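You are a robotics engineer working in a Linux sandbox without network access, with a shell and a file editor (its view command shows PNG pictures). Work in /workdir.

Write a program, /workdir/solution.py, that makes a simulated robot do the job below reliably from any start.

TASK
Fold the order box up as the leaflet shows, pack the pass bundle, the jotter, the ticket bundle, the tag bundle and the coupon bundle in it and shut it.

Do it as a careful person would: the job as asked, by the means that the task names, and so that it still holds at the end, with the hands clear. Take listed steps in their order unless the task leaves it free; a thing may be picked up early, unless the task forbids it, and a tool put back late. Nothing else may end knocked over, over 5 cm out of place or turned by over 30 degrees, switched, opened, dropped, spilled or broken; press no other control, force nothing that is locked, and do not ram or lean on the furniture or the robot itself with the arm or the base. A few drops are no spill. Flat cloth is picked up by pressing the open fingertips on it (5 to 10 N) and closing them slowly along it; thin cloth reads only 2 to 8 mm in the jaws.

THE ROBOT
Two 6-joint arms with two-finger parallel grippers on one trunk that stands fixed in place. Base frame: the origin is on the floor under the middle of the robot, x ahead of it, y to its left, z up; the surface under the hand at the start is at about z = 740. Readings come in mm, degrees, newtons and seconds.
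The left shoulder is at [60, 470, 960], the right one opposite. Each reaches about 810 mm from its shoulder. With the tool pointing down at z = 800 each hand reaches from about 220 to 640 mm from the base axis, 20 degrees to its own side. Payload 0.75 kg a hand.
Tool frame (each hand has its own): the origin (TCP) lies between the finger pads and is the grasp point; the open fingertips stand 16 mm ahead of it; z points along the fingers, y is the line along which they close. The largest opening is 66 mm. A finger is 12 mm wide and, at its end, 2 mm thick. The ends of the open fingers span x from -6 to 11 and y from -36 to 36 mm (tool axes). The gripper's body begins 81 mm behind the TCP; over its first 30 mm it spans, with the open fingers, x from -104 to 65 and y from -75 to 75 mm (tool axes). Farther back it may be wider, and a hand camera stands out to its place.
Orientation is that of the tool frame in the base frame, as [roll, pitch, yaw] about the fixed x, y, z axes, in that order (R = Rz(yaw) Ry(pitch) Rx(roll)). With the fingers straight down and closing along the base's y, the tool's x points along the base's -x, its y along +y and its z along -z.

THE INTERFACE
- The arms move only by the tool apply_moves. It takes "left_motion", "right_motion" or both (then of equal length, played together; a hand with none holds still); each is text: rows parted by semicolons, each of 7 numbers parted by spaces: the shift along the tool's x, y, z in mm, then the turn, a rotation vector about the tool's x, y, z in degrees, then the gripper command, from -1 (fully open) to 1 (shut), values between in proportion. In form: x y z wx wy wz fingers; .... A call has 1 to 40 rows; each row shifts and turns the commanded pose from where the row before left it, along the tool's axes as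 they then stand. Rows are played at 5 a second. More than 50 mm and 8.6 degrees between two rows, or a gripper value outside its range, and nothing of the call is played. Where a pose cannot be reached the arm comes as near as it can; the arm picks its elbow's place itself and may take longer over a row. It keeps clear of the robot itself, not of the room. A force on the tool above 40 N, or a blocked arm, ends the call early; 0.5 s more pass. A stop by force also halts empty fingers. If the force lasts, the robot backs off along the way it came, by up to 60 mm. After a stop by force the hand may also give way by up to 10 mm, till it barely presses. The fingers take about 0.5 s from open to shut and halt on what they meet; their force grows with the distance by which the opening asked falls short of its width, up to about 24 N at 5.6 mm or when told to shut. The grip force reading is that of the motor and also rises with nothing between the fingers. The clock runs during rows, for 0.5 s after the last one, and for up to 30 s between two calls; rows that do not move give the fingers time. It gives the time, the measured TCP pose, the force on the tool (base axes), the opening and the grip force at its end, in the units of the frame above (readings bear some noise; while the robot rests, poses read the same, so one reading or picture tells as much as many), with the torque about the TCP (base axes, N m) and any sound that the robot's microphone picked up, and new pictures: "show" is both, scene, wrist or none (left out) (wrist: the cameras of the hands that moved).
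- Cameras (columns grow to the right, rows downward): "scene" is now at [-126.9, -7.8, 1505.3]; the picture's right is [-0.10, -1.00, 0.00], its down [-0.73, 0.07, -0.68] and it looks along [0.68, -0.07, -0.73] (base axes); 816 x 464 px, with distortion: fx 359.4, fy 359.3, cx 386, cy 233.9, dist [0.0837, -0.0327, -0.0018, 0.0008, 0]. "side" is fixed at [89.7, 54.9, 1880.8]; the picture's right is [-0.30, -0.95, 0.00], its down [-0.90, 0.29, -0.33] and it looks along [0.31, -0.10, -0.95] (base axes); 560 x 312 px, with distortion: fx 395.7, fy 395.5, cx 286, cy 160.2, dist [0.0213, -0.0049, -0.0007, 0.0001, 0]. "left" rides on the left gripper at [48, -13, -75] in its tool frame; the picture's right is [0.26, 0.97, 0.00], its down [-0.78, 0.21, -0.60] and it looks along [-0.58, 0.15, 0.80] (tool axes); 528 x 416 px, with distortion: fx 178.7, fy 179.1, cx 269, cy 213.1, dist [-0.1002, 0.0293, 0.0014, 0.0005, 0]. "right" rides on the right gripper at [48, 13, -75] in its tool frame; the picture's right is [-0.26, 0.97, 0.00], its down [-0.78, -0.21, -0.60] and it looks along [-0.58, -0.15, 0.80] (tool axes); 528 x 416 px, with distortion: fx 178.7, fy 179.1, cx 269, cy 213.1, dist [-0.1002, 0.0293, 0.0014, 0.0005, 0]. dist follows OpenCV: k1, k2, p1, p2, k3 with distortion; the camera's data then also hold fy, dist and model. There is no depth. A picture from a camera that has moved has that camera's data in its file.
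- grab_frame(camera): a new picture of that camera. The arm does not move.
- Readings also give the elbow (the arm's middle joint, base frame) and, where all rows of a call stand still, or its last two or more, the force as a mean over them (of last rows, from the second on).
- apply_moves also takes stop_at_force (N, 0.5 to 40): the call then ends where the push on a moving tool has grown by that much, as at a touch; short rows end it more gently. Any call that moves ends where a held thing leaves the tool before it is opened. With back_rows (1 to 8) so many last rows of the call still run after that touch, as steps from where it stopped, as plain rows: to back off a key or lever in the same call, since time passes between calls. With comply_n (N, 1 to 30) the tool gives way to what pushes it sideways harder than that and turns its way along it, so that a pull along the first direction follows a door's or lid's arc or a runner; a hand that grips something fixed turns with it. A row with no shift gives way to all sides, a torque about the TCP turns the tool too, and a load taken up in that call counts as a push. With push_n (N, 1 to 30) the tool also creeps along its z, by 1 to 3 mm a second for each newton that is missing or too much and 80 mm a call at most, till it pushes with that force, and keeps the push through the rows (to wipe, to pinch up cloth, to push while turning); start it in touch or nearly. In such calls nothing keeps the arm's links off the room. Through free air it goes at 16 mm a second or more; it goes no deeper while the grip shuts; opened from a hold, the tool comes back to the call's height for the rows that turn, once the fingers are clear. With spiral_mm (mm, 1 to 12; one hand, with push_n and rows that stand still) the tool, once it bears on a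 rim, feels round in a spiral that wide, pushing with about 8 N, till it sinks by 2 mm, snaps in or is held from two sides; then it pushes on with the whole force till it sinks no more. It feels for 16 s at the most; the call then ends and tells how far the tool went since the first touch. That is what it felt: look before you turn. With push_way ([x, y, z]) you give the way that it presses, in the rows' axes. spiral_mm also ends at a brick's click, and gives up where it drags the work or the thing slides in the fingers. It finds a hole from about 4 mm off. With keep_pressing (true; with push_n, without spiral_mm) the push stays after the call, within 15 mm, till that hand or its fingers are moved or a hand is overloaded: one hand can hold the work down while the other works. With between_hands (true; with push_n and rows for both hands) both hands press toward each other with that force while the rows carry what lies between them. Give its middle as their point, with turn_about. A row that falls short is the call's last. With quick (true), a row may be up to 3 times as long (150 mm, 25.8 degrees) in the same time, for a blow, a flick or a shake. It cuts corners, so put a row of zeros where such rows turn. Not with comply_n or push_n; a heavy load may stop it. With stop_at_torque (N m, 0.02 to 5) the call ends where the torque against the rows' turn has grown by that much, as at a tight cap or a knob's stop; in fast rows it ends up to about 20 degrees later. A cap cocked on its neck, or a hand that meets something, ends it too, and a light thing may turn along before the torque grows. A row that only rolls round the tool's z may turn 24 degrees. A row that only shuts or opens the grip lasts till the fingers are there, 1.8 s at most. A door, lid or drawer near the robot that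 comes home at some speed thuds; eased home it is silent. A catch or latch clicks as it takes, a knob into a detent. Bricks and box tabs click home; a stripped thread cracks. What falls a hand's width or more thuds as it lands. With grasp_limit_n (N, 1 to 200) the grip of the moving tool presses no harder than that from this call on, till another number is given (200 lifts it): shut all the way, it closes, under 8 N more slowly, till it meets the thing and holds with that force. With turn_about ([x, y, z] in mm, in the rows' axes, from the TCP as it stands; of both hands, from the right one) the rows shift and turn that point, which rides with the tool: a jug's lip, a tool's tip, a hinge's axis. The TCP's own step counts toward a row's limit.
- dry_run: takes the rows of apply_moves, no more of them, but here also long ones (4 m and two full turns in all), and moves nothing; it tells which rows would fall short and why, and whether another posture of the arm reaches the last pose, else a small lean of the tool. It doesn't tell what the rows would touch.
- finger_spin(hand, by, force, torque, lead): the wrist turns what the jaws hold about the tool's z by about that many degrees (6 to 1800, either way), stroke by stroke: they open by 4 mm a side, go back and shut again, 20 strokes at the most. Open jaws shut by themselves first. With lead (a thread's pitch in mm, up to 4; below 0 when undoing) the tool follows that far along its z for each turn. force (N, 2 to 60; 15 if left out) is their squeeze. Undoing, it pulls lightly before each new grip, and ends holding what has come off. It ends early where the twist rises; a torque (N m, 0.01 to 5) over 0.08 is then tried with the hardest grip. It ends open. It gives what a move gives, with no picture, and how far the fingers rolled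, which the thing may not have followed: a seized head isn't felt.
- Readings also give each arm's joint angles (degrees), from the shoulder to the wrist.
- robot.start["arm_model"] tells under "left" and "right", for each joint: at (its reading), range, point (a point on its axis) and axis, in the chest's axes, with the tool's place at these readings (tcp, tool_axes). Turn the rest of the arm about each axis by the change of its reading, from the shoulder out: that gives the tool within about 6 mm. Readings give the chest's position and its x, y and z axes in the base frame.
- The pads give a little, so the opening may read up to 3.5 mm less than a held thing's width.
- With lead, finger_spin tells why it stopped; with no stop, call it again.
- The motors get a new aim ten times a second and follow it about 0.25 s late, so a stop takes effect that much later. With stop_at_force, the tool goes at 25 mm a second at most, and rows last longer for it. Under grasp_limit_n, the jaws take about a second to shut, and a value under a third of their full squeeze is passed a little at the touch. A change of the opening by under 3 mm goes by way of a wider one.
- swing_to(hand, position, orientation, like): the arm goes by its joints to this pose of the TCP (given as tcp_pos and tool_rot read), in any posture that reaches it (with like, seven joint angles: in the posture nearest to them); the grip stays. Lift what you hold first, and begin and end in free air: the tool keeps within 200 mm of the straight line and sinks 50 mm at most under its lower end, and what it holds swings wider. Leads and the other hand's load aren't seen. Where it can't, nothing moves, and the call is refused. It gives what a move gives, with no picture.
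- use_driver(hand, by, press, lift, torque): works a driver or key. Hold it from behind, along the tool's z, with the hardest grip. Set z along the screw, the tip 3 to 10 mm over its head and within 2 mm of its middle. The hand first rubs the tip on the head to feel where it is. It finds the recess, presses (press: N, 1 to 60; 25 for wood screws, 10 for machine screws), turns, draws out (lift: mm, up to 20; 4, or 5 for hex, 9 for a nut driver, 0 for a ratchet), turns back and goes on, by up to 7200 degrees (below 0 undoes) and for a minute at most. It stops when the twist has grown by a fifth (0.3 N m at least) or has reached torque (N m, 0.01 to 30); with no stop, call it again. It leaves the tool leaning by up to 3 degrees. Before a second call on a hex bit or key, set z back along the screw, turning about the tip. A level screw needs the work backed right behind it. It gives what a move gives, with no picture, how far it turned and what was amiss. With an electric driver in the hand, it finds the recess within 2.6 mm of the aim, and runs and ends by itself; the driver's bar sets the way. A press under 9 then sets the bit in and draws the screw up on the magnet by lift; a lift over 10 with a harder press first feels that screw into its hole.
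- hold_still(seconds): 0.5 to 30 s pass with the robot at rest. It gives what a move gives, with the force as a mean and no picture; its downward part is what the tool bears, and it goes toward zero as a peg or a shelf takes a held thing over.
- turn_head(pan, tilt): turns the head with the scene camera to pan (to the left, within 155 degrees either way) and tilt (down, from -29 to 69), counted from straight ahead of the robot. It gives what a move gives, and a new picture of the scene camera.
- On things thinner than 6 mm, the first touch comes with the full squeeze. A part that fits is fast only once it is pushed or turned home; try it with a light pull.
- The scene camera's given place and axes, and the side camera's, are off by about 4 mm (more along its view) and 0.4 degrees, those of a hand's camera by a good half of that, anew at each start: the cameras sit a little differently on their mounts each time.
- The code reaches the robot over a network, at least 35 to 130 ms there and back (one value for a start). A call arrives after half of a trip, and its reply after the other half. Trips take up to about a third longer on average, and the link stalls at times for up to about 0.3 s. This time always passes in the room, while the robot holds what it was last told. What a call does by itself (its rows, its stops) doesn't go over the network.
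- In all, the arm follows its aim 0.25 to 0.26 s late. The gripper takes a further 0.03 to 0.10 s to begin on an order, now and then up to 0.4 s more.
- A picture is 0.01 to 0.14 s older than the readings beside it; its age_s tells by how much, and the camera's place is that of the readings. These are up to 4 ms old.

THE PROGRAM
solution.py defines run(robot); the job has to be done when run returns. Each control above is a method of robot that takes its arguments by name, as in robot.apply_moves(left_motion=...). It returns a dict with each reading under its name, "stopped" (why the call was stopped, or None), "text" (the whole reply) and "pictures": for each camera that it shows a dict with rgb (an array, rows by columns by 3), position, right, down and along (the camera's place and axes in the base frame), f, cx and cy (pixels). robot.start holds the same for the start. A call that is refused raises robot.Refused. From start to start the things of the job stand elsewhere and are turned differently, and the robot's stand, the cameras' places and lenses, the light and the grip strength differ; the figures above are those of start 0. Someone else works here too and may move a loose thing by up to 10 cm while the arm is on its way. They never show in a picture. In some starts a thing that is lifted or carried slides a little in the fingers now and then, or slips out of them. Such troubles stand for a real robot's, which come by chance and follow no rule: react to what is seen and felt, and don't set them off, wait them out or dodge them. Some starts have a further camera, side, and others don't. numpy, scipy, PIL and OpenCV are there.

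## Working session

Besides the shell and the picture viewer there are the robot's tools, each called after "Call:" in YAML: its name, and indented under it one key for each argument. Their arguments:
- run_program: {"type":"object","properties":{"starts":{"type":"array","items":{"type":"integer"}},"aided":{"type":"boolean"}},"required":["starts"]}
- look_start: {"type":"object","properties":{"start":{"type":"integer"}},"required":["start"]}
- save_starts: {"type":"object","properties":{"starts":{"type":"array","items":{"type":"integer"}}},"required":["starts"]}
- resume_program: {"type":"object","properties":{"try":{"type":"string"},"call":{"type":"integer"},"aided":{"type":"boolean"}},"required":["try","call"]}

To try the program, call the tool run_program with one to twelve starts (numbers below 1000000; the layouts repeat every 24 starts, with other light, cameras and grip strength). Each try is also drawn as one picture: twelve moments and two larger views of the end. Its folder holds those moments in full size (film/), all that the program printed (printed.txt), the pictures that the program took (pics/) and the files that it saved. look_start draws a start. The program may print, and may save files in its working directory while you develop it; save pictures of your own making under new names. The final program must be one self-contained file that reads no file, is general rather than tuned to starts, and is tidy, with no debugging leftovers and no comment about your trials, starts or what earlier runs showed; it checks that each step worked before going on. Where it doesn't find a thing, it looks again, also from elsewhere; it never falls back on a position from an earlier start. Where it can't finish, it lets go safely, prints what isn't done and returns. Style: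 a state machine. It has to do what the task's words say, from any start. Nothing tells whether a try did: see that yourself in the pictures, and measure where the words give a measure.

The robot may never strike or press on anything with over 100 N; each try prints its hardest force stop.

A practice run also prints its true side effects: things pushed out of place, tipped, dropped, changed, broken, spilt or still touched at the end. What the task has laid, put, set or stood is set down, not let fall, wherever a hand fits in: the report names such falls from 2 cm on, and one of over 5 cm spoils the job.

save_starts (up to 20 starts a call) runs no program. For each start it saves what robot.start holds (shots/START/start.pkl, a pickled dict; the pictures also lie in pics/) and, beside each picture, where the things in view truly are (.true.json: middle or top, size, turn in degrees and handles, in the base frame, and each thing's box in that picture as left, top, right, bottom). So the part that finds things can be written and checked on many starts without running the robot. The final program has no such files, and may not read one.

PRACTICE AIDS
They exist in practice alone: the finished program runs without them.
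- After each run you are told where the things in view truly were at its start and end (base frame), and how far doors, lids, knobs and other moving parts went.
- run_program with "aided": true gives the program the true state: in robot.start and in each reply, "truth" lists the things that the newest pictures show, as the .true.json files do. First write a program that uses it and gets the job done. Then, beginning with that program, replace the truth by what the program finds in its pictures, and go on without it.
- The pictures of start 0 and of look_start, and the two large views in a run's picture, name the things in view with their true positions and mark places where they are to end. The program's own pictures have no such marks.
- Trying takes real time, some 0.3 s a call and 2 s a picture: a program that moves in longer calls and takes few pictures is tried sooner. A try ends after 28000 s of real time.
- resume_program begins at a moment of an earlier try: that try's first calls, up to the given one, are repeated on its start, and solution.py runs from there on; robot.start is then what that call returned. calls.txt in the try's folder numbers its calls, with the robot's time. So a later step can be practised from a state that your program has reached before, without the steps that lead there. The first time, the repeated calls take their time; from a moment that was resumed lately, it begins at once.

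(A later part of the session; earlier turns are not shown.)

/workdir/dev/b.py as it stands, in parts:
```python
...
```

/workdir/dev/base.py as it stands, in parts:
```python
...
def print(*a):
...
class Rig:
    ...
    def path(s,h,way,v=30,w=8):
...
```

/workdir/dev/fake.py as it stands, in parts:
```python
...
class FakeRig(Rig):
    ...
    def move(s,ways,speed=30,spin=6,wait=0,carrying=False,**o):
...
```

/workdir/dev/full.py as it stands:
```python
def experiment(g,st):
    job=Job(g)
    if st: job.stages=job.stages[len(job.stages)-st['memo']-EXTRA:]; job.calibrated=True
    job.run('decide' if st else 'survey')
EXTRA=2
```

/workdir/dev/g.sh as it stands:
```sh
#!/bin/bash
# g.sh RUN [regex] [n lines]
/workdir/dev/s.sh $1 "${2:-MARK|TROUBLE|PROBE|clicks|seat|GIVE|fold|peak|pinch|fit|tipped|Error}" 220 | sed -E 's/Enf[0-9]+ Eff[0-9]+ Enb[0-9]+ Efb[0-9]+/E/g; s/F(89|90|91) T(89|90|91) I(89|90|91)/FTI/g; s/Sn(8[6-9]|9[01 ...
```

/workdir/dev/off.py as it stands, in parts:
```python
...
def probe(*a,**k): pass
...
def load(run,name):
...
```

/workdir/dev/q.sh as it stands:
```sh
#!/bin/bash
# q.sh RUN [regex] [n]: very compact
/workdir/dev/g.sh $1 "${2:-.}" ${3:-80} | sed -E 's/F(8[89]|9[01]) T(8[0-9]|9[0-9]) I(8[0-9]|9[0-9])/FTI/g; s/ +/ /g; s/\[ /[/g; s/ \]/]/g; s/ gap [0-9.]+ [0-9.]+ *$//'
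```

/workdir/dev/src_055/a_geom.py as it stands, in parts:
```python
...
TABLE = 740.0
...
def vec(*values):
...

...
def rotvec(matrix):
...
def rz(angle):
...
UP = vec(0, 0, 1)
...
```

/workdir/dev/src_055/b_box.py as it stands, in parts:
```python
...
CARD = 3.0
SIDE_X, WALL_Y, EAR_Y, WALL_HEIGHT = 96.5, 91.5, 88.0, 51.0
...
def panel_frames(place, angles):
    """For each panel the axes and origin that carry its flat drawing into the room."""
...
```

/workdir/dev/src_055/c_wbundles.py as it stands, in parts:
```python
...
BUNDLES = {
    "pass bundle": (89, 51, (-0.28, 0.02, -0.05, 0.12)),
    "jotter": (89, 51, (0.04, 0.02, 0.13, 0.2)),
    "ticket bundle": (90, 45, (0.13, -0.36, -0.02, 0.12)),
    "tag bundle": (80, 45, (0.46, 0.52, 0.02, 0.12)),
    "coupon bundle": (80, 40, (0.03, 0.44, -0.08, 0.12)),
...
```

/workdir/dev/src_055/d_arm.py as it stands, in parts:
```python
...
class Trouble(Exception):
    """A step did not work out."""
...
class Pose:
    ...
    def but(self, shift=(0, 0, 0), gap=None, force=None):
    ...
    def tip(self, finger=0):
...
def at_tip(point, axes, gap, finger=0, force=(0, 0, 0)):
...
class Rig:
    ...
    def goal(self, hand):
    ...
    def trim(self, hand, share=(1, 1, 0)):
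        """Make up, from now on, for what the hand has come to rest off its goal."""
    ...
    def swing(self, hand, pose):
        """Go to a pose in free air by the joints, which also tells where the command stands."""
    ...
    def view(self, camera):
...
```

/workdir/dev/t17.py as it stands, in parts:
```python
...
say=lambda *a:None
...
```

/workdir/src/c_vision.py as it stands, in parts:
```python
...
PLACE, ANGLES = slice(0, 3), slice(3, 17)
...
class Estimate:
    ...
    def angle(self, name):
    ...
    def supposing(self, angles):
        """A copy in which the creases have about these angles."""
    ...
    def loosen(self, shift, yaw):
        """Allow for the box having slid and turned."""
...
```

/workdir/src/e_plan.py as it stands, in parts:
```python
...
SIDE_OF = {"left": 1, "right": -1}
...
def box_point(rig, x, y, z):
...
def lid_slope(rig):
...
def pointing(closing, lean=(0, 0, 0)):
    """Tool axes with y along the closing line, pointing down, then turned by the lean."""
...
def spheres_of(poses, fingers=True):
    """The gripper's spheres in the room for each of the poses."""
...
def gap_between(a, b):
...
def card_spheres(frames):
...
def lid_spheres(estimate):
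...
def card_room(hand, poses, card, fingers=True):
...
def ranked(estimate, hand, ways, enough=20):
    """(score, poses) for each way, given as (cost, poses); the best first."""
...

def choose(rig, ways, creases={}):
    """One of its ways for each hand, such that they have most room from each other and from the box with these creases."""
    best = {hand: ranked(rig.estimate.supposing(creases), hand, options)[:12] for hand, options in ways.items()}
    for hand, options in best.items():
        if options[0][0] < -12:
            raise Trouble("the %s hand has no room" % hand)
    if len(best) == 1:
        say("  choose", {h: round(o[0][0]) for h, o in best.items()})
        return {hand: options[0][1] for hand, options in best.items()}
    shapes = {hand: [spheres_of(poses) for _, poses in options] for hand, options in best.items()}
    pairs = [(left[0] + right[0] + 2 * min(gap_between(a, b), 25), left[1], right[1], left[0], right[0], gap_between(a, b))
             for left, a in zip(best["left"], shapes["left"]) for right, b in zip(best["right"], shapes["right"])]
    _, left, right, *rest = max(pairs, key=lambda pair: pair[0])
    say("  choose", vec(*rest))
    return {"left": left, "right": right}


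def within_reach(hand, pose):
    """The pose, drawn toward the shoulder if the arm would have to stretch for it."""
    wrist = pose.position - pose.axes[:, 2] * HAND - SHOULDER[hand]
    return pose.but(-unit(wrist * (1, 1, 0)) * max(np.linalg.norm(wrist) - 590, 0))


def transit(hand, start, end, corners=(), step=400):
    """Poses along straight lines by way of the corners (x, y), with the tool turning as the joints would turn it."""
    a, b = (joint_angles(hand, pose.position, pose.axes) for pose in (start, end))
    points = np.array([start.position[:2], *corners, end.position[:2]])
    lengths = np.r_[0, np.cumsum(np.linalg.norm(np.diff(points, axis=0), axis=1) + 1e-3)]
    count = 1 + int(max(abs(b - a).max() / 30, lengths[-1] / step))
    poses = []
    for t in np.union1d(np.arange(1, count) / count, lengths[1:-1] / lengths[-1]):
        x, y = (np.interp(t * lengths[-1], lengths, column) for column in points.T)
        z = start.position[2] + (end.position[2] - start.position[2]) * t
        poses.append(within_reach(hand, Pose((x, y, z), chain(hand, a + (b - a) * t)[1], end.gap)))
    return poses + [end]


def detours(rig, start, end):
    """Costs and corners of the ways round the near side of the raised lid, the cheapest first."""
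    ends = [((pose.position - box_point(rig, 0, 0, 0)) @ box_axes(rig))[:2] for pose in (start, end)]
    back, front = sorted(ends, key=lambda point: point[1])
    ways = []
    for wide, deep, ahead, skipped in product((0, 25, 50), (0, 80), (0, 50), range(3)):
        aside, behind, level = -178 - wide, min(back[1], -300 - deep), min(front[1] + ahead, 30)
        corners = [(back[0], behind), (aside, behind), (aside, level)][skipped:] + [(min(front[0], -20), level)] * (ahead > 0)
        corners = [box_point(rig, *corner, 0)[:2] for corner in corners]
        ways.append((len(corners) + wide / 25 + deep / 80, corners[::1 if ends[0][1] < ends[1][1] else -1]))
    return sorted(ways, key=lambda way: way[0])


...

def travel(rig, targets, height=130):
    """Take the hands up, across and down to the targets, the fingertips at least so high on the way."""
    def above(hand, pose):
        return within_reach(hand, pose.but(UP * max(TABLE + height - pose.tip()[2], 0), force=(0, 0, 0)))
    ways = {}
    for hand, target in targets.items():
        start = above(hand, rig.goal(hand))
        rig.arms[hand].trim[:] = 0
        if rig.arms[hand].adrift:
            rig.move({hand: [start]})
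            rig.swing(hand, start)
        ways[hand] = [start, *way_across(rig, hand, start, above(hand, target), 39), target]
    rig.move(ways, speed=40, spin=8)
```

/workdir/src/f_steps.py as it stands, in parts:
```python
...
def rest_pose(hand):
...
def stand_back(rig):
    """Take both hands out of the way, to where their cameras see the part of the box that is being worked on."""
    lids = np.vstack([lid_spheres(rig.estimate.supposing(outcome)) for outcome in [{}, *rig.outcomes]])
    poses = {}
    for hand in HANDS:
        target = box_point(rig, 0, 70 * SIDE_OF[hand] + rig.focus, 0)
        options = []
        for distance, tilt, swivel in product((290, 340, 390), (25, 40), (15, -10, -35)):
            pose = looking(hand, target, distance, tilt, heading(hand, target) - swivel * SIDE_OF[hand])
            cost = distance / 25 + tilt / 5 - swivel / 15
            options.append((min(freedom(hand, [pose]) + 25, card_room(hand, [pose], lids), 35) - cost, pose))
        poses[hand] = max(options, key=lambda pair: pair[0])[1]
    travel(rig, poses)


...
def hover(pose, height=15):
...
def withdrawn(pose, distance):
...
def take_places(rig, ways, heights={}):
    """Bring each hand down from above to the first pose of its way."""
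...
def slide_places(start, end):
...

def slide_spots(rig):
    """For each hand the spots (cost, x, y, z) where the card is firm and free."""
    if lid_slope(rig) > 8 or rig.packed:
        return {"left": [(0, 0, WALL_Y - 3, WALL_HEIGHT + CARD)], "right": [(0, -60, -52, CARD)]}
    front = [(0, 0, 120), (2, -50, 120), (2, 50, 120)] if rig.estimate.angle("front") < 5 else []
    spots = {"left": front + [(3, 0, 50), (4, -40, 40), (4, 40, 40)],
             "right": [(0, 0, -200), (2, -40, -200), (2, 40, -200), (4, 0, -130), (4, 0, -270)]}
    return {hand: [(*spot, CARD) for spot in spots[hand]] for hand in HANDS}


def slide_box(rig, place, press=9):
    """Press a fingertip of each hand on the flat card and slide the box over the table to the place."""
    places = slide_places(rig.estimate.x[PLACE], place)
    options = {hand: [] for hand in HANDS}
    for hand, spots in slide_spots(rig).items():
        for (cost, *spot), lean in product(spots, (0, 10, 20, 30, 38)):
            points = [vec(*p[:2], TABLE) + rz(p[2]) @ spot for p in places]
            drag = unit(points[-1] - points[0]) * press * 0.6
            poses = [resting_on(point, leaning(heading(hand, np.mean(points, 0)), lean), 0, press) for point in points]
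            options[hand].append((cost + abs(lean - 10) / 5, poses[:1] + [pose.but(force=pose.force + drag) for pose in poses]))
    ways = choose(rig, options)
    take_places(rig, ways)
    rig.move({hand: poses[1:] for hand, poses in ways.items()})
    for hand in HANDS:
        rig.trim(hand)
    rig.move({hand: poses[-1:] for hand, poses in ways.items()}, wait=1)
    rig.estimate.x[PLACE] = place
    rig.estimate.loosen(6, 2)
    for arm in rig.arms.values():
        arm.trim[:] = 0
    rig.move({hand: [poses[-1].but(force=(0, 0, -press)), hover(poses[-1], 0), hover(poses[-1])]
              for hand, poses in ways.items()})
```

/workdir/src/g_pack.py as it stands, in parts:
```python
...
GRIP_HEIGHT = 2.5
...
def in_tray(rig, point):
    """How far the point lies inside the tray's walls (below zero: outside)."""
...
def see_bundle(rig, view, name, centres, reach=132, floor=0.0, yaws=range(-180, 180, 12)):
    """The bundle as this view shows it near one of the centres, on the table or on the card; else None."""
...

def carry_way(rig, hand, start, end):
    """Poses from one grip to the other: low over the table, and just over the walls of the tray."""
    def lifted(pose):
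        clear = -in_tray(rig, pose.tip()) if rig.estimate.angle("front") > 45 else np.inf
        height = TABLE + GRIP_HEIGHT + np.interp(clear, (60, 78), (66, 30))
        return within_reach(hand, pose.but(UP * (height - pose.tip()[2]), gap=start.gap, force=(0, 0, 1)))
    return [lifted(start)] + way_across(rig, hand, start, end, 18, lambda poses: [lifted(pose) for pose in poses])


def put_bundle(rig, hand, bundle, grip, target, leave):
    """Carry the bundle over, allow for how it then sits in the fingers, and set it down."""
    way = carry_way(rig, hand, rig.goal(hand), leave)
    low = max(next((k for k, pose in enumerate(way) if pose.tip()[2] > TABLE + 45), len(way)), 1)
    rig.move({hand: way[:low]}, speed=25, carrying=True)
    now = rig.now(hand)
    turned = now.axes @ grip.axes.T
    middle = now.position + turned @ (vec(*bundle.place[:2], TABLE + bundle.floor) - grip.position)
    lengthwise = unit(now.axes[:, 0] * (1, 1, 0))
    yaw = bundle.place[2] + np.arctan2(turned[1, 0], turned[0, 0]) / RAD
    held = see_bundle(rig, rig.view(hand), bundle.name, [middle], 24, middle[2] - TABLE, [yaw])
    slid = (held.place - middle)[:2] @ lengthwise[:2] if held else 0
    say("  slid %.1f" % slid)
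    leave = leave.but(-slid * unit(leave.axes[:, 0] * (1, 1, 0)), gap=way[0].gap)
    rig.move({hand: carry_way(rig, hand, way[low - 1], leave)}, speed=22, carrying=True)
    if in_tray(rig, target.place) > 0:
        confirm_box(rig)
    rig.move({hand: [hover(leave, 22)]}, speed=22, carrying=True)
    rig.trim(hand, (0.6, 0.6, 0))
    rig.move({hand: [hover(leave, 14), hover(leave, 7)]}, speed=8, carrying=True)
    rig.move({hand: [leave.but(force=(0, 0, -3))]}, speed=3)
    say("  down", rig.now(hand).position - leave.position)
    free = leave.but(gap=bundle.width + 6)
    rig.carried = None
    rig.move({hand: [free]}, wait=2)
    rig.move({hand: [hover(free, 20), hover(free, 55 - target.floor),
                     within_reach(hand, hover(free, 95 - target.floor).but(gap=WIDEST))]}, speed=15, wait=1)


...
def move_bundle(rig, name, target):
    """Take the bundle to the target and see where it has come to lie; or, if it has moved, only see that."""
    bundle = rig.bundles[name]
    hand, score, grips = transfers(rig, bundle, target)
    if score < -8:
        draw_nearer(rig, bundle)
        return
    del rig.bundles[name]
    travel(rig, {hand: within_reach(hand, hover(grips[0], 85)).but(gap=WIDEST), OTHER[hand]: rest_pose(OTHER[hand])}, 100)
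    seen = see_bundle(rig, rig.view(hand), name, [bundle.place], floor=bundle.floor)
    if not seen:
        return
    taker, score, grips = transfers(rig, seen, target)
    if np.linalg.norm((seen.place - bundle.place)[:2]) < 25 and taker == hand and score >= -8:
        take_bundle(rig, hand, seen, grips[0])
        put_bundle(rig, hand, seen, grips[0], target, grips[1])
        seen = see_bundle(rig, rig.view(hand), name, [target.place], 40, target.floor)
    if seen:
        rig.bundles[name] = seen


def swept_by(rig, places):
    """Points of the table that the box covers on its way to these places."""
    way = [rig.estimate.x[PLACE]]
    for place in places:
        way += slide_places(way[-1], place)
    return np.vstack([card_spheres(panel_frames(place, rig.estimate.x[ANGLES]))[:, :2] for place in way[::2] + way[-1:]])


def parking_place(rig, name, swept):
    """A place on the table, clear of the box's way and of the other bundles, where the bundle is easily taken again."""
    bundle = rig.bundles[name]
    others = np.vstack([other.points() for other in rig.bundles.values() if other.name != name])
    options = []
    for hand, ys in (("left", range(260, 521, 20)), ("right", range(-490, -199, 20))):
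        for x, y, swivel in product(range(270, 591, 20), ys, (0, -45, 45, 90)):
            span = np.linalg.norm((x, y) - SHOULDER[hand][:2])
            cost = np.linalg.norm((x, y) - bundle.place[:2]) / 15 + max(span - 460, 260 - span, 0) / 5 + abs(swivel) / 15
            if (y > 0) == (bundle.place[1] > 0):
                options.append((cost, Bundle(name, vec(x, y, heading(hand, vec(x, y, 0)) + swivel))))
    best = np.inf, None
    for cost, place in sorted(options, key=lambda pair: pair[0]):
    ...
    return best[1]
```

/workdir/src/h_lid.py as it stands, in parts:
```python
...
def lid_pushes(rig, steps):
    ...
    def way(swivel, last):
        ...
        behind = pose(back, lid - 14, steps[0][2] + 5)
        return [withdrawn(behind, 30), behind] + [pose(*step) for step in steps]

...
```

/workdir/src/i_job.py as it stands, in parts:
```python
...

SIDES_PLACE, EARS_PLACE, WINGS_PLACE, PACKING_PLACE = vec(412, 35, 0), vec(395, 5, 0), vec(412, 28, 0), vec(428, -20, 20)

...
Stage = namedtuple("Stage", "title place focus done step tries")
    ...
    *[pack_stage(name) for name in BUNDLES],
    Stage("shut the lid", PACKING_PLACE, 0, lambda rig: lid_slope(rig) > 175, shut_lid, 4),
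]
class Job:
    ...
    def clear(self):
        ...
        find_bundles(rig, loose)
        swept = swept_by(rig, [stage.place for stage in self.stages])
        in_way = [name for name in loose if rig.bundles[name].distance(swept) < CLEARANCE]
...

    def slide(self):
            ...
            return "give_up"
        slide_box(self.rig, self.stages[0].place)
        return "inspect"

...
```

```bash
cd /workdir && cat dev/sub.py && cp -r src dev/src_056 && python3 - <<'EOF'
import sys; sys.path.insert(0,'dev')
from sub import *
import re
def between(path,a,b,new):
    s=open(path).read(); i=s.index(a); j=s.index(b,i) if b else len(s); open(path,'w').write(s[:i]+new+s[j:])
def sub(path,a,b):
    s=open(path).read(); assert s.count(a)==1,(path,a,s.count(a)); open(path,'w').write(s.replace(a,b))
between('src/e_plan.py','def detours(',None,'''def travel(rig, targets, height=130):
    """Take the hands up, across and down to the targets: the fingertips at least so high, and over the lid if need be."""
    lid = lid_spheres(rig.estimate)

    def across(hand, height):
        start, end = (within_reach(hand, pose.but(UP * max(TABLE + height - pose.tip()[2], 0), force=(0, 0, 0)))
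                      for pose in (rig.goal(hand), targets[hand]))
        return [start, *transit(hand, start, end)]

    ways = {}
    for hand, target in targets.items():
        way = across(hand, height)
        if card_room(hand, way, lid) < min(card_room(hand, [way[0], way[-1]], lid) - 3, 30):
            way = across(hand, max(lid[:, 2].max() + 35 - TABLE, height))
        rig.arms[hand].trim[:] = 0
        if rig.arms[hand].adrift:
            rig.move({hand: way[:1]})
            rig.swing(hand, way[0])
        ways[hand] = way + [target]
    rig.move(ways, speed=40, spin=8)
''')
sub('src/e_plan.py','corners=(), step=400','corners=(), step=39')
between('src/e_plan.py','def choose(','def within_reach','''def choose(rig, ways, creases={}):
    """One of its ways for each hand, such that they have most room from each other and from the box with these creases."""
    best = {}
    for hand, options in ways.items():
        best[hand] = [option for option in ranked(rig.estimate.supposing(creases), hand, options)[:12] if option[0] > -12]
        if not best[hand]:
            raise Trouble("the %s hand has no room" % hand)
    if len(best) == 1:
        say("  choose", {h: round(o[0][0]) for h, o in best.items()})
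        return {hand: options[0][1] for hand, options in best.items()}
    shapes = {hand: [spheres_of(poses) for _, poses in options] for hand, options in best.items()}
    pairs = [(left[0] + right[0] + 2 * min(gap_between(a, b), 25), left[1], right[1], left[0], right[0], gap_between(a, b))
             for left, a in zip(best["left"], shapes["left"]) for right, b in zip(best["right"], shapes["right"])]
    _, left, right, *rest = max(pairs, key=lambda pair: pair[0])
    say("  choose", vec(*rest))
    return {"left": left, "right": right}


''')
sub('src/f_steps.py','target = box_point(rig, 0, 70 * SIDE_OF[hand] + rig.focus, 0)','target = box_point(rig, 0, rig.focus, 0) + vec(0, 70 * SIDE_OF[hand], 0)')
sub('src/f_steps.py','''    if lid_slope(rig) > 8 or rig.packed:
        return {"left": [(0, 0, WALL_Y - 3, WALL_HEIGHT + CARD)], "right": [(0, -60, -52, CARD)]}
''','')
between('src/f_steps.py','def slide_spots(','def slide_box','''def slide_spots(rig):
    """For each hand the spots (cost, x, y) where the card is flat and free."""
    front = [(0, 0, 120), (2, -50, 120), (2, 50, 120)] if rig.estimate.angle("front") < 5 else []
    return {"left": front + [(3, 0, 50), (4, -40, 40), (4, 40, 40)],
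            "right": [(0, 0, -200), (2, -40, -200), (2, 40, -200), (4, 0, -130), (4, 0, -270)]}


''')
sub('src/f_steps.py','rz(p[2]) @ spot for p','rz(p[2]) @ (*spot, CARD) for p')
s=open('src/f_steps.py').read().rstrip('\n')
open('src/f_steps.py','w').write(s+'''


def drag_box(rig, place):
    """Take the front wall between the left hand's fingers and draw and turn the tray over the table to the place."""
    def way(flip, pitch, x=-3):
        def pose(place, gap):
            point = vec(*place[:2], TABLE) + rz(place[2]) @ (x, WALL_Y - 3.3, WALL_HEIGHT - 13)
            return at_tip(point, rz(place[2]) @ pointing((0, flip, 0), (0, pitch, 0)), gap)
        start = rig.estimate.x[PLACE]
        return [pose(start, 30), *[pose(p, 0) for p in slide_places(start, place)], pose(place, 30)]

    poses = choose(rig, {"left": [(abs(pitch) / 3, way(flip, pitch)) for flip in (1, -1) for pitch in (0, 10, -10)]})["left"]
    travel(rig, {"right": rest_pose("right")})
    take_places(rig, {"left": poses}, {"left": 30})
    rig.move({"left": poses[1:2]}, wait=2)
    say("  drag grip", rig.reply["left_finger_gap"], rig.reply["left_grip_force"])
    probe(rig, ("scene",), "gripped")
    rig.move({"left": poses[2:-1]}, spin=3, wait=2)
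    probe(rig, ("scene",), "dragged")
    rig.estimate.x[PLACE] = place
    rig.estimate.loosen(8, 5)
    rig.move({"left": [poses[-1], poses[-1], hover(poses[-1], 40)]}, speed=15)
''')
between('src/g_pack.py','def carry_way(','def put_bundle','''def carry_way(rig, hand, start, end):
    """Poses from one grip to the other: low over the table, and into the tray from its side, just over the wall."""
    def lifted(pose):
        clear = -in_tray(rig, pose.tip()) if rig.estimate.angle("front") > 45 else np.inf
        height = TABLE + GRIP_HEIGHT + np.interp(clear, (60, 78), (66, 30))
        return within_reach(hand, pose.but(UP * (height - pose.tip()[2]), gap=start.gap, force=(0, 0, 1)))
    inner, outer = sorted((in_tray(rig, pose.tip()) for pose in (start, end)), reverse=True)
    gate = [box_point(rig, 210 * SIDE_OF[hand], 0, 0)[:2]] if inner > 0 and outer < -130 else []
    return [lifted(pose) for pose in (start, *transit(hand, start, end, gate, 18))]


''')
between('src/g_pack.py','def swept_by(','def parking_place','''def swept_by(rig, places):
    """Points of the table that the box covers on its way to these places."""
    way = [rig.estimate.x[PLACE]]
    for place in places:
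        way += slide_places(way[-1], place)
    card = np.vstack([card_spheres(panel_frames(place, rig.estimate.x[ANGLES])) for place in way[::2] + way[-1:]])
    return card[card[:, 2] < TABLE + 45, :2]


''')
sub('src/i_job.py','SIDES_PLACE, EARS_PLACE, WINGS_PLACE, PACKING_PLACE = vec(412, 35, 0), vec(395, 5, 0), vec(412, 28, 0), vec(428, -20, 20)',
'SIDES_PLACE, EARS_PLACE, WINGS_PLACE = vec(412, 35, 0), vec(395, 5, 0), vec(412, 28, 0)\nPACKING_PLACE, SHUTTING_PLACE = vec(355, 0, 85), vec(410, 10, 5)')
sub('src/i_job.py','Stage("shut the lid", PACKING_PLACE','Stage("shut the lid", SHUTTING_PLACE')
sub('src/i_job.py','swept_by(rig, [stage.place for stage in self.stages])','swept_by(rig, [stage.place for stage in self.stages[:-len(BUNDLES) - 1] or self.stages[:1]])')
sub('src/i_job.py','        slide_box(self.rig, self.stages[0].place)','        (drag_box if lid_slope(self.rig) > 15 else slide_box)(self.rig, self.stages[0].place)')
sub('src/h_lid.py','withdrawn(behind, 30)','withdrawn(behind, 70)')
EOF
python3 dev/t17.py 1 30 2>&1 | cut -c1-200
```

```text
def sub(f,a,b):
    f='/workdir/'+f; s=open(f).read(); assert a in s,(f,a); open(f,'w').write(s.replace(a,b))
def between(f,a,b,new):
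    f='/workdir/'+f; s=open(f).read(); i=s.index(a); j=s.index(b,i+1) if b else len(s); open(f,'w').write(s[:i]+new+s[j:])
pass [417. 446. -33.] slope 58 left score 11 lean 0 worst 24 room 46 cpu 0.8
jott [527. 341. -17.] slope 53 left score 11 lean 0 worst 23 room 61 cpu 0.6
tick [ 374. -418.  173.] slope 56 right score 12 lean 0 worst 25 room 52 cpu 0.7
tag  [ 581. -412. -138.] slope 46 right score 11 lean 0 worst 21 room 67 cpu 0.8
coup [ 449. -422. -158.] slope 53 right score 10 lean 0 worst 5 room 28 cpu 0.5
pass [443. 382.  91.] slope 58 left score 11 lean 0 worst 24 room 52 cpu 0.8
jott [ 531.  318. -151.] slope 53 left score 12 lean 0 worst 25 room 58 cpu 0.8
tick [ 292. -390.   79.] slope 51 right score 11 lean 0 worst 16 room 53 cpu 0.8
tag  [ 579. -474.   -6.] slope 62 right score 11 lean 0 worst 21 room 50 cpu 0.6
coup [ 566. -359.  139.] slope 52 right score 11 lean 0 worst 5 room 37 cpu 0.6
pass [ 309.  445. -121.] slope 57 left score 12 lean 0 worst 17 room 53 cpu 0.8
jott [292. 332. -28.] slope 49 left score 11 lean 0 worst 19 room 67 cpu 0.6
tick [ 533. -442.   16.] slope 61 right score 11 lean 0 worst 24 room 45 cpu 0.7
tag  [ 329. -436.  -28.] slope 45 right score 12 lean 0 worst 19 room 99 cpu 0.8
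coup [ 400. -424.  -48.] slope 63 right score 11 lean 0 worst 5 room 19 cpu 0.6
pass [463. 474.  99.] slope 49 left score 12 lean 0 worst 23 room 58 cpu 0.8
jott [440. 295.  -4.] slope 64 left score 12 lean 0 worst 25 room 45 cpu 0.8
tick [ 521. -411. -126.] slope 55 right score 11 lean 0 worst 26 room 77 cpu 0.8
tag  [ 510. -468.  -39.] slope 53 right score 12 lean 0 worst 25 room 56 cpu 0.8
coup [ 498. -411.  -69.] slope 63 right score 11 lean 0 worst 5 room 18 cpu 0.6
pass [398. 408. -43.] slope 66 left score 11 lean 0 worst 24 room 39 cpu 0.8
jott [376. 430. -21.] slope 63 left score 11 lean 0 worst 25 room 51 cpu 0.6
tick [ 532. -393.  -49.] slope 61 right score 12 lean 0 worst 23 room 48 cpu 0.8
tag  [ 328. -462.   22.] slope 53 right score 11 lean 0 worst 19 room 61 cpu 0.7
coup [ 471. -451.  102.] slope 64 right score 11 lean 0 worst 5 room 19 cpu 0.6
pass [ 449.  402. -168.] slope 60 left score 12 lean 0 worst 23 room 48 cpu 0.8
jott [ 336.  382. -128.] slope 58 left score 12 lean 0 worst 22 room 60 cpu 0.8
tick [ 348. -409.  -18.] slope 44 right score 12 lean 0 worst 22 room 63 cpu 0.7
tag  [ 572. -496. -137.] slope 63 right score 11 lean 0 worst 22 room 74 cpu 0.8
coup [ 376. -483.   87.] slope 48 right score 11 lean 0 worst 5 room 35 cpu 0.6
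```

```bash
cd /workdir && sed -i 's/^EXTRA=2/EXTRA=0/' dev/full.py && grep -E '^ *(1|292|293|418|419|420)\b' runs/056_start3/calls.txt | cut -c1-150; python3 dev/b.py full.py 056:3 419
```

```text
1 1.7 s swing_to
292 516.0 s grab_frame
293 521.2 s apply_moves
418 770.7 s grab_frame
419 770.8 s grab_frame
420 774.0 s apply_moves
resume 056_start3 419
```

Call:
resume_program:
  try: "056_start3"
  call: 419
  aided: true

```text
start 3: the program ran to its end; ended at 1021 s after 137 calls; force stops 0; side effects: none; picture: runs/057_start3/film.png
truly, at the start (base frame, mm): order box middle [467.0, 58.0, 741.0], turned 172.0 degrees; pass bundle middle [311.0, 389.0, 748.0], turned 57.0 degrees; order box inside top [467.0, 56.0, 743.0], turned 172.0 degrees; jotter middle [520.0, 360.0, 748.0], turned 168.0 degrees; ticket bundle middle [379.0, -480.0, 748.0], turned -46.0 degrees; tag bundle middle [557.0, -350.0, 748.0], turned -171.0 degrees; coupon bundle middle [546.0, -469.0, 748.0], turned -33.0 degrees; order box right side middle [346.0, 74.0, 741.0], turned to 0.0 degrees (shut 90.0, open 0.0); order box right front ear middle [362.0, 191.0, 741.0], turned to -0.0 degrees (shut 90.0, open 0.0); order box right back ear middle [330.0, -41.0, 741.0], turned to 0.0 degrees (shut 90.0, open 0.0); order box right lid wing middle [325.0, -158.0, 741.0], turned to 0.0 degrees (shut 90.0, open 0.0); order box lid middle [436.0, -170.0, 741.0], turned to 0.0 degrees (shut 90.0, open 0.0); order box front wall middle [483.0, 174.0, 741.0], turned to -0.0 degrees (shut 90.0, open 0.0); order box lid flap middle [421.0, -276.0, 741.0], turned to 0.0 degrees (shut 90.0, open 0.0); order box back wall middle [451.0, -59.0, 741.0], turned to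 -0.0 degrees (shut 90.0, open 0.0); order box wall top middle [487.0, 202.0, 741.0], turned to -0.0 degrees (shut 90.0, open 0.0)
truly, at the end (base frame, mm): order box middle [415.0, 11.0, 741.0], turned -175.0 degrees; pass bundle middle [453.0, 38.0, 751.0], turned -85.0 degrees; order box inside top [415.0, 9.0, 743.0], turned -175.0 degrees; jotter middle [454.0, 39.0, 767.0], turned 96.0 degrees; ticket bundle middle [370.0, 34.0, 751.0], turned -84.0 degrees; tag bundle middle [370.0, 34.0, 767.0], turned 95.0 degrees; coupon bundle middle [413.0, -42.0, 751.0], turned 6.0 degrees; order box wall top middle [407.0, 99.0, 793.0], turned to 80.8 degrees (shut 90.0, open 0.0); order box front wall middle [406.0, 102.0, 767.0], turned to 89.5 degrees (shut 90.0, open 0.0); order box right back ear middle [355.0, -84.0, 767.0], turned to 89.7 degrees (shut 90.0, open 0.0); order box inner wall middle [407.0, 95.0, 769.0], turned to 98.3 degrees (shut 90.0, open 0.0); order box lid flap middle [407.0, 90.0, 772.0], turned to 87.4 degrees (shut 90.0, open 0.0); order box back wall middle [424.0, -82.0, 767.0], turned to 87.5 degrees (shut 90.0, open 0.0)
truly, parts that move: order box right side turns from 90 (shut) to 0 (open) degrees: 0 at the start, 0 to 89.6 on the way, 89.2 at the end; order box right front ear turns from 90 (shut) to 0 (open) degrees: -0 at the start, -0 to 89.6 on the way, 89.6 at the end; order box right back ear turns from 90 (shut) to 0 (open) degrees: 0 at the start, 0 to 90.1 on the way, 89.7 at the end; order box right lid wing turns from 90 (shut) to 0 (open) degrees: 0 at the start, 0 to 161.5 on the way, 89.9 at the end; order box lid turns from 90 (shut) to 0 (open) degrees: 0 at the start, -0.1 to 92.3 on the way, 92.3 at the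 end; order box front wall turns from 90 (shut) to 0 (open) degrees: -0 at the start, -0 to 89.6 on the way, 89.5 at the end; order box lid flap turns from 90 (shut) to 0 (open) degrees: 0 at the start, 0 to 106.5 on the way, 87.4 at the end; order box back wall turns from 90 (shut) to 0 (open) degrees: -0 at the start, -0.3 to 90.5 on the way, 87.5 at the end
```

```bash
cd /workdir && dev/q.sh 057 . 200 | cut -c1-170
```

```text
#### /workdir/runs/057_start3
 choose {'left': 20}
 confirm 0.98 [0.4 0.6 0.1]
 drag grip 8.7 26.3
 PROBE gripped 425 || (417 40 1) FTI B39 P53 SS Enb85 Efb85
 PROBE dragged 427 || (359 -2 85) FTI B38 L6 SS Enb85 Efb85
 fit [83.5] (354 -1 84.5) F90 T72 I94 B39 L7 P54 SS Wn97 Wf100 E || (359 -2 85) FTI B38 L6 SS Wn90 Wf98 Eff90 Enb84 Efb85
 transfer pass bundle left 12
 see pass bundle left [306. 389. 56.] 0.80 rival 0.24 [0.8, 0.42] off [-2.7 4.2] -1 z0 tilt 0
 transfer pass bundle left 12
 touch 0.5 [-2.6, 0.5, 12.6]
 see pass bundle left [363. 177.6 19.7] 0.43 rival 0.09 [0.43, 0.14] off [-3.3 2.8] 2 z29 tilt 0
 slid 0.6
 confirm 0.81 [0.2 1.1 0.]
 down [-0.9 0.7 0.2]
 see pass bundle left [336.2 41.6 -6.] 0.89 rival 0.75 [0.17, 0.89] off [-1.9 1.5] -1 z3 tilt 0
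== MARK pack the pass bundle call 447 t 824.4 (354 -1 84.5) F90 T72 I94 B39 L7 P54 SS Wn97 Wf100 E || (359 -2 85) FTI B38 L6 SS Wn90 Wf98 Eff90 Enb84 Efb85
 transfer jotter left 11
 see jotter left [515. 360. 168.] 0.70 rival 0.14 [0.7, 0.16] off [4.9 1.] 0 z0 tilt 0
 transfer jotter left 12
 touch 0.7 [-2.5, 0.3, 6.7]
 see jotter left [365.7 177.3 171.7] 0.42 rival 0.14 [0.42, 0.21] off [4.5 -0.7] -0 z31 tilt 0
 slid -0.8
 confirm 0.83 [0. 1. 0.]
 down [-2.5 3. -1.6]
 see jotter left [334.2 43.6 -186.] 0.74 rival 0.42 [0.12, 0.74] off [3.9 -1.3] -1 z19 tilt 0
== MARK pack the jotter call 462 t 847.9 (354 -1 84.5) F90 T72 I94 B39 L7 P54 SS Wn97 Wf100 E || (359 -2 85) FTI B38 L6 P53 SS Wn90 Wf98 Eff90 Enb84 Efb85
 transfer ticket bundle right 12
 see ticket bundle right [375. -480. -46.] 0.80 rival 0.19 [0.8, 0.03] off [-2.8 -2.9] 0 z0 tilt 0
 transfer ticket bundle right 12
 touch 0.8 [-1.6, 0.3, 8.4]
 see ticket bundle right [336.2 -182. -18.1] 0.64 rival 0.06 [0.64, 0.19] off [-2.9 0.1] -0 z28 tilt 0
 slid 1.9
 confirm 0.84 [0.2 0.6 0.3]
 down [-1. 0.5 -0.8]
 see ticket bundle right [325.5 -40. -4.] 0.82 rival 0.27 [0.09, 0.82] off [-4.6 0.6] 1 z3 tilt 0
== MARK pack the ticket bundle call 477 t 875.0 (354 -1 84.5) F90 T72 I94 B39 L7 P54 SS Wn97 Wf100 E || (359 -2 85) FTI B38 L6 P53 SS Wn90 Wf98 E
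 transfer tag bundle right 11
 see tag bundle right [269. -409. -164.] 0.82 rival 0.23 [0.82, 0.08] off [2.9 -0.9] -1 z0 tilt 0
 transfer tag bundle right 11
 touch 0.3 [-5.5, -2.3, 25.5]
 see tag bundle right [332.5 -185. -176.8] 0.59 rival 0.20 [0.59, 0.01] off [2.5 -0.2] -1 z32 tilt 0
 slid -0.9
 confirm 0.84 [0.2 0.4 0.2]
 down [-0.6 -2. -2.8]
 see tag bundle right [349.5 -46. -4.] 0.59 rival 0.02 [0.05, 0.59] off [-19.6 0.3] -179 z19 tilt 0
 transfer tag bundle right 12
 see tag bundle right [326.5 -44. -184.] 0.67 rival 0.04 [0.12, 0.67] off [3.5 0.3] 1 z19 tilt 0
 transfer tag bundle right 12
 touch -2.4 [1.1, 0.2, 2.4]
 see tag bundle right [329.9 -45.6 -183.8] 0.58 rival 0.12 [0.29, 0.58] off [-0. 1.6] 0 z69 tilt 0
 slid -5.2
 confirm 0.85 [0.3 0.4 0.3]
 down [-1.6 -0.8 -4.2]
 see tag bundle right [322.5 -42. 174.] 0.65 rival 0.05 [0.08, 0.65] off [4.5 0.4] -1 z19 tilt 0
== MARK pack the tag bundle call 507 t 919.0 (354 -1 84.5) F90 T72 I94 B39 L7 P54 SS Wn97 Wf100 E || (359 -2 85) FTI B38 L6 P53 SS Wn90 Wf98 E
 transfer coupon bundle right 11
 see coupon bundle right [542. -469. -34.] 0.76 rival 0.31 [0.76, 0.07] off [-3.4 -2.2] -1 z0 tilt 0
 transfer coupon bundle right 11
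 touch 0.7 [-3.0, -0.5, 9.2]
 see coupon bundle right [349.8 -172.2 46.4] 0.58 rival 0.17 [0.58, 0.01] off [1.2 1.3] -1 z32 tilt 0
 slid -4.2
 confirm 0.85 [0. 0.8 0.1]
 down [-1.2 -0.7 -3.3]
 see coupon bundle right [406.8 -12.4 82.] 0.79 rival 0.24 [0.06, 0.79] off [1.4 3.3] -3 z3 tilt 0
== MARK pack the coupon bundle call 522 t 945.3 (354 -1 84.5) F90 T72 I94 B39 L7 P54 SS Wn97 Wf100 E || (359 -2 85) FTI B38 L6 P53 SS Wn90 Wf98 E
 choose {'left': 20}
 confirm 0.81 [0.3 0.9 0.1]
 drag grip 8.7 25.8
 PROBE gripped 528 || (358 -2 85) FTI B38 L6 SS Enb84 Efb85
 PROBE dragged 530 || (415 10 5) FTI B37 P53 SS Enb84 Efb85
 fit [83.9] (410 11 4.9) F90 T72 I94 B39 L7 P54 SS Wn97 Wf100 E || (415 10 5) FTI B37 L5 P53 SS Wn90 Wf98 Enb84 Efb85
 choose {'right': 20}
 confirm 0.84 [1.6 0.1 1.1]
 PROBE lid over 542 || (415 11 5) FTI B90 L68 P53 Sn89 Wn90 Wf98
 PROBE tucked 545 || (415 11 5) FTI B88 L72 P98 Sn89 Wn90 Wf98
 PROBE entered 547 || (415 11 5) FTI B87 L82 P96 Sn89 Wn90 Wf98
 home [5.7 -5.6 1.5] [0.3, -1.1, 4.9]
 PROBE home 550 || (415 11 5) FTI B88 L92 P88 Sn89 Wn90 Wf97
 fit [97. 96.6 69.5 71.8 68.5] (411 11 5.5) F90 T72 I94 B87 L91 P86 SS Wn97 Wf100 E || (415 11 5) FTI B88 L92 P87 Sn89 Wn90 Wf97 Enb90
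== MARK shut the lid call 555 t 1015.6 (411 11 5.5) F90 T72 I94 B87 L91 P86 SS Wn97 Wf100 E || (415 11 5) FTI B88 L92 P87 Sn89 Wn90 Wf97 Enb90
```

View /workdir/runs/057_start3/film.png

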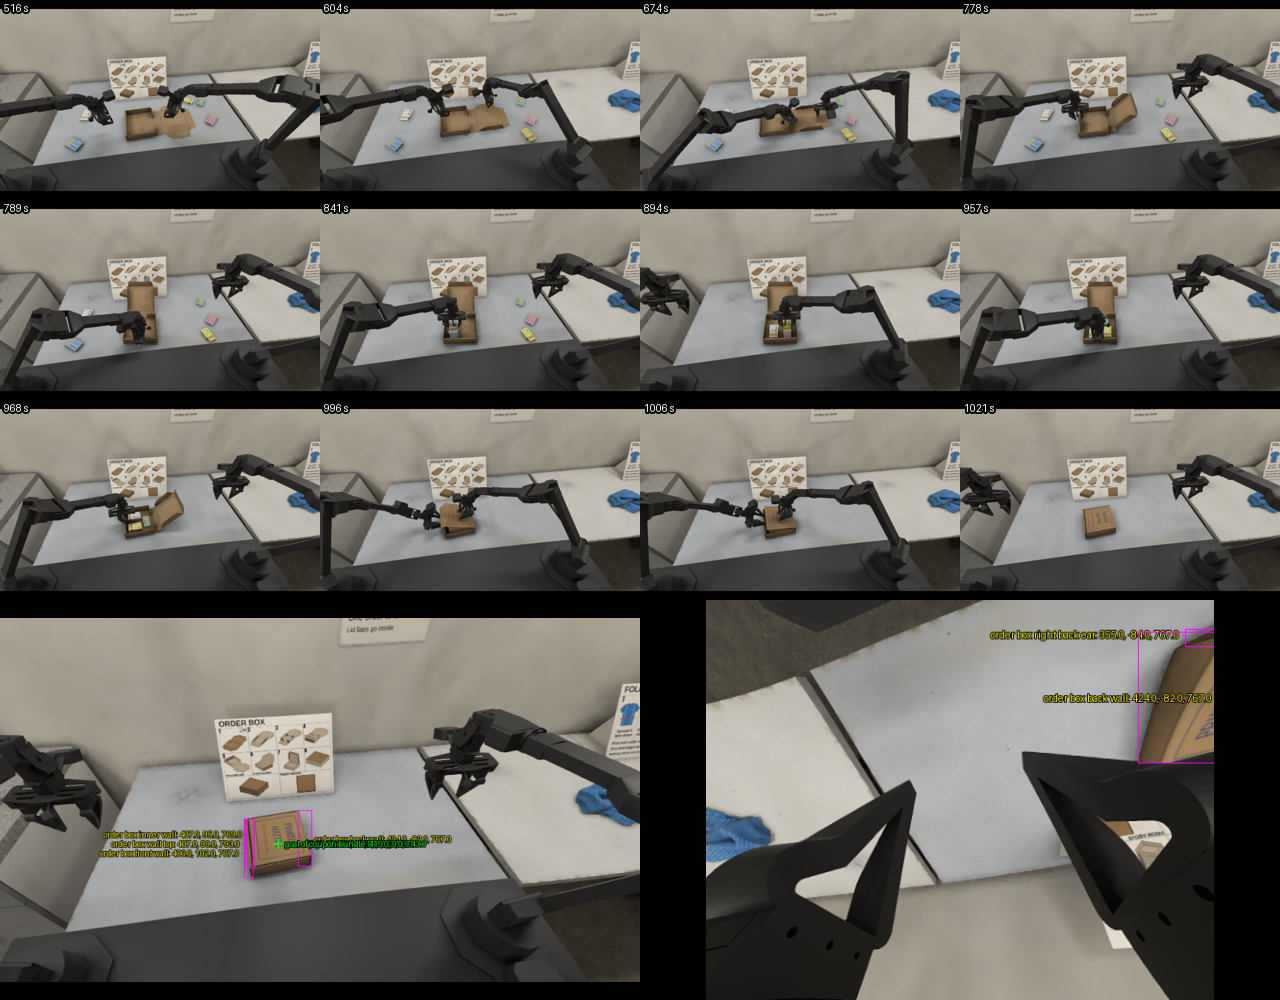

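```bash
cd /workdir && python3 - <<'EOF'
import pickle
for run in ('050_start3','056_start3','057_start3'):
    out=[]
    with open('runs/%s/log.pkl'%run,'rb') as f:
        while True:
            try: d=pickle.load(f)
            except EOFError: break
            t=d.get('truth')
            if not t or not d['cams']: continue
            th={x['name']:x for x in (t['things'] if isinstance(t,dict) else t)}
            if 'order box wall top' in th and d['n']>265:
                v=round(th['order box wall top']['now'])
                if not out or out[-1][1]!=v: out.append((d['n'],v))
    print(run,out)
EOF
grep -E 'seat|PROBE (seat|touch|squee)' runs/050_start3/out.txt | cut -c1-150 | head -20
```

```text
050_start3 [(268, 34), (271, 67), (274, 70), (279, 79), (280, 80), (282, 83), (284, 89), (286, 92), (290, 93), (344, 92)]
056_start3 [(299, 93), (398, 83)]
057_start3 [(422, 83), (430, 82), (530, 81)]
   PROBE squeezed 222 || (403 1 -1) F69 T71 I45 Sn90 Sf90 Eff89 Enb78 Efb84
   PROBE touched 228 || (403 4 -1) F70 T69 I48 Sn90 Sf90 Enf88 Eff89 Enb78 Efb84
  seat 15 0
   PROBE seat 230 || (403 5 -1) F76 T28 I96 Sn90 Sf90 Enf89 Eff89 Enb78 Efb84
  seat 22 0
   PROBE seat 232 || (403 5 -1) F77 T26 I99 Sn90 Sf90 Enf89 Eff89 Enb78 Efb84
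  seat 29 0
   PROBE seat 234 || (404 6 0) F80 T14 I113 Sn90 Sf91 Enf89 Eff89 Enb78 Efb84
   PROBE squeezed 274 || (397 0 3) F90 T70 I110 Sf88 Enf90 Eff90 Enb78 Efb84
   PROBE touched 280 || (398 0 3 tilt1) F90 T80 I101 Sn89 Sf89 Enf90 Eff90 Enb78 Efb84
  seat 15 2
   PROBE seat 282 || (397 0 3) F90 T83 I97 Sn89 Sf89 Enf90 Eff90 Enb78 Efb84
  seat 22 2
   PROBE seat 284 || (397 0 3) F90 T89 I91 Sn89 Sf89 Enf90 Eff90 Enb78 Efb84
  seat 29 2
   PROBE seat 286 || (397 0 3) F90 T92 I88 Sn89 Sf89 Enf90 Eff90 Enb78 Efb84
```

```bash
cd /workdir && python3 - <<'EOF'
import sys; sys.path.insert(0,'dev')
from sub import *
sub('src/g_pack.py','''        seen = see_bundle(rig, rig.view(hand), name, [target.place], 40, target.floor)
''','''        yaw = seen.place[2] + rotvec(grips[1].axes @ grips[0].axes.T)[2]
        yaw = target.place[2] + 180 * round((yaw - target.place[2]) / 180)
        seen = see_bundle(rig, rig.view(hand), name, [target.place], 40, target.floor, [yaw])
''')
EOF
python3 dev/b.py full.py
```

```text
(no output)
```

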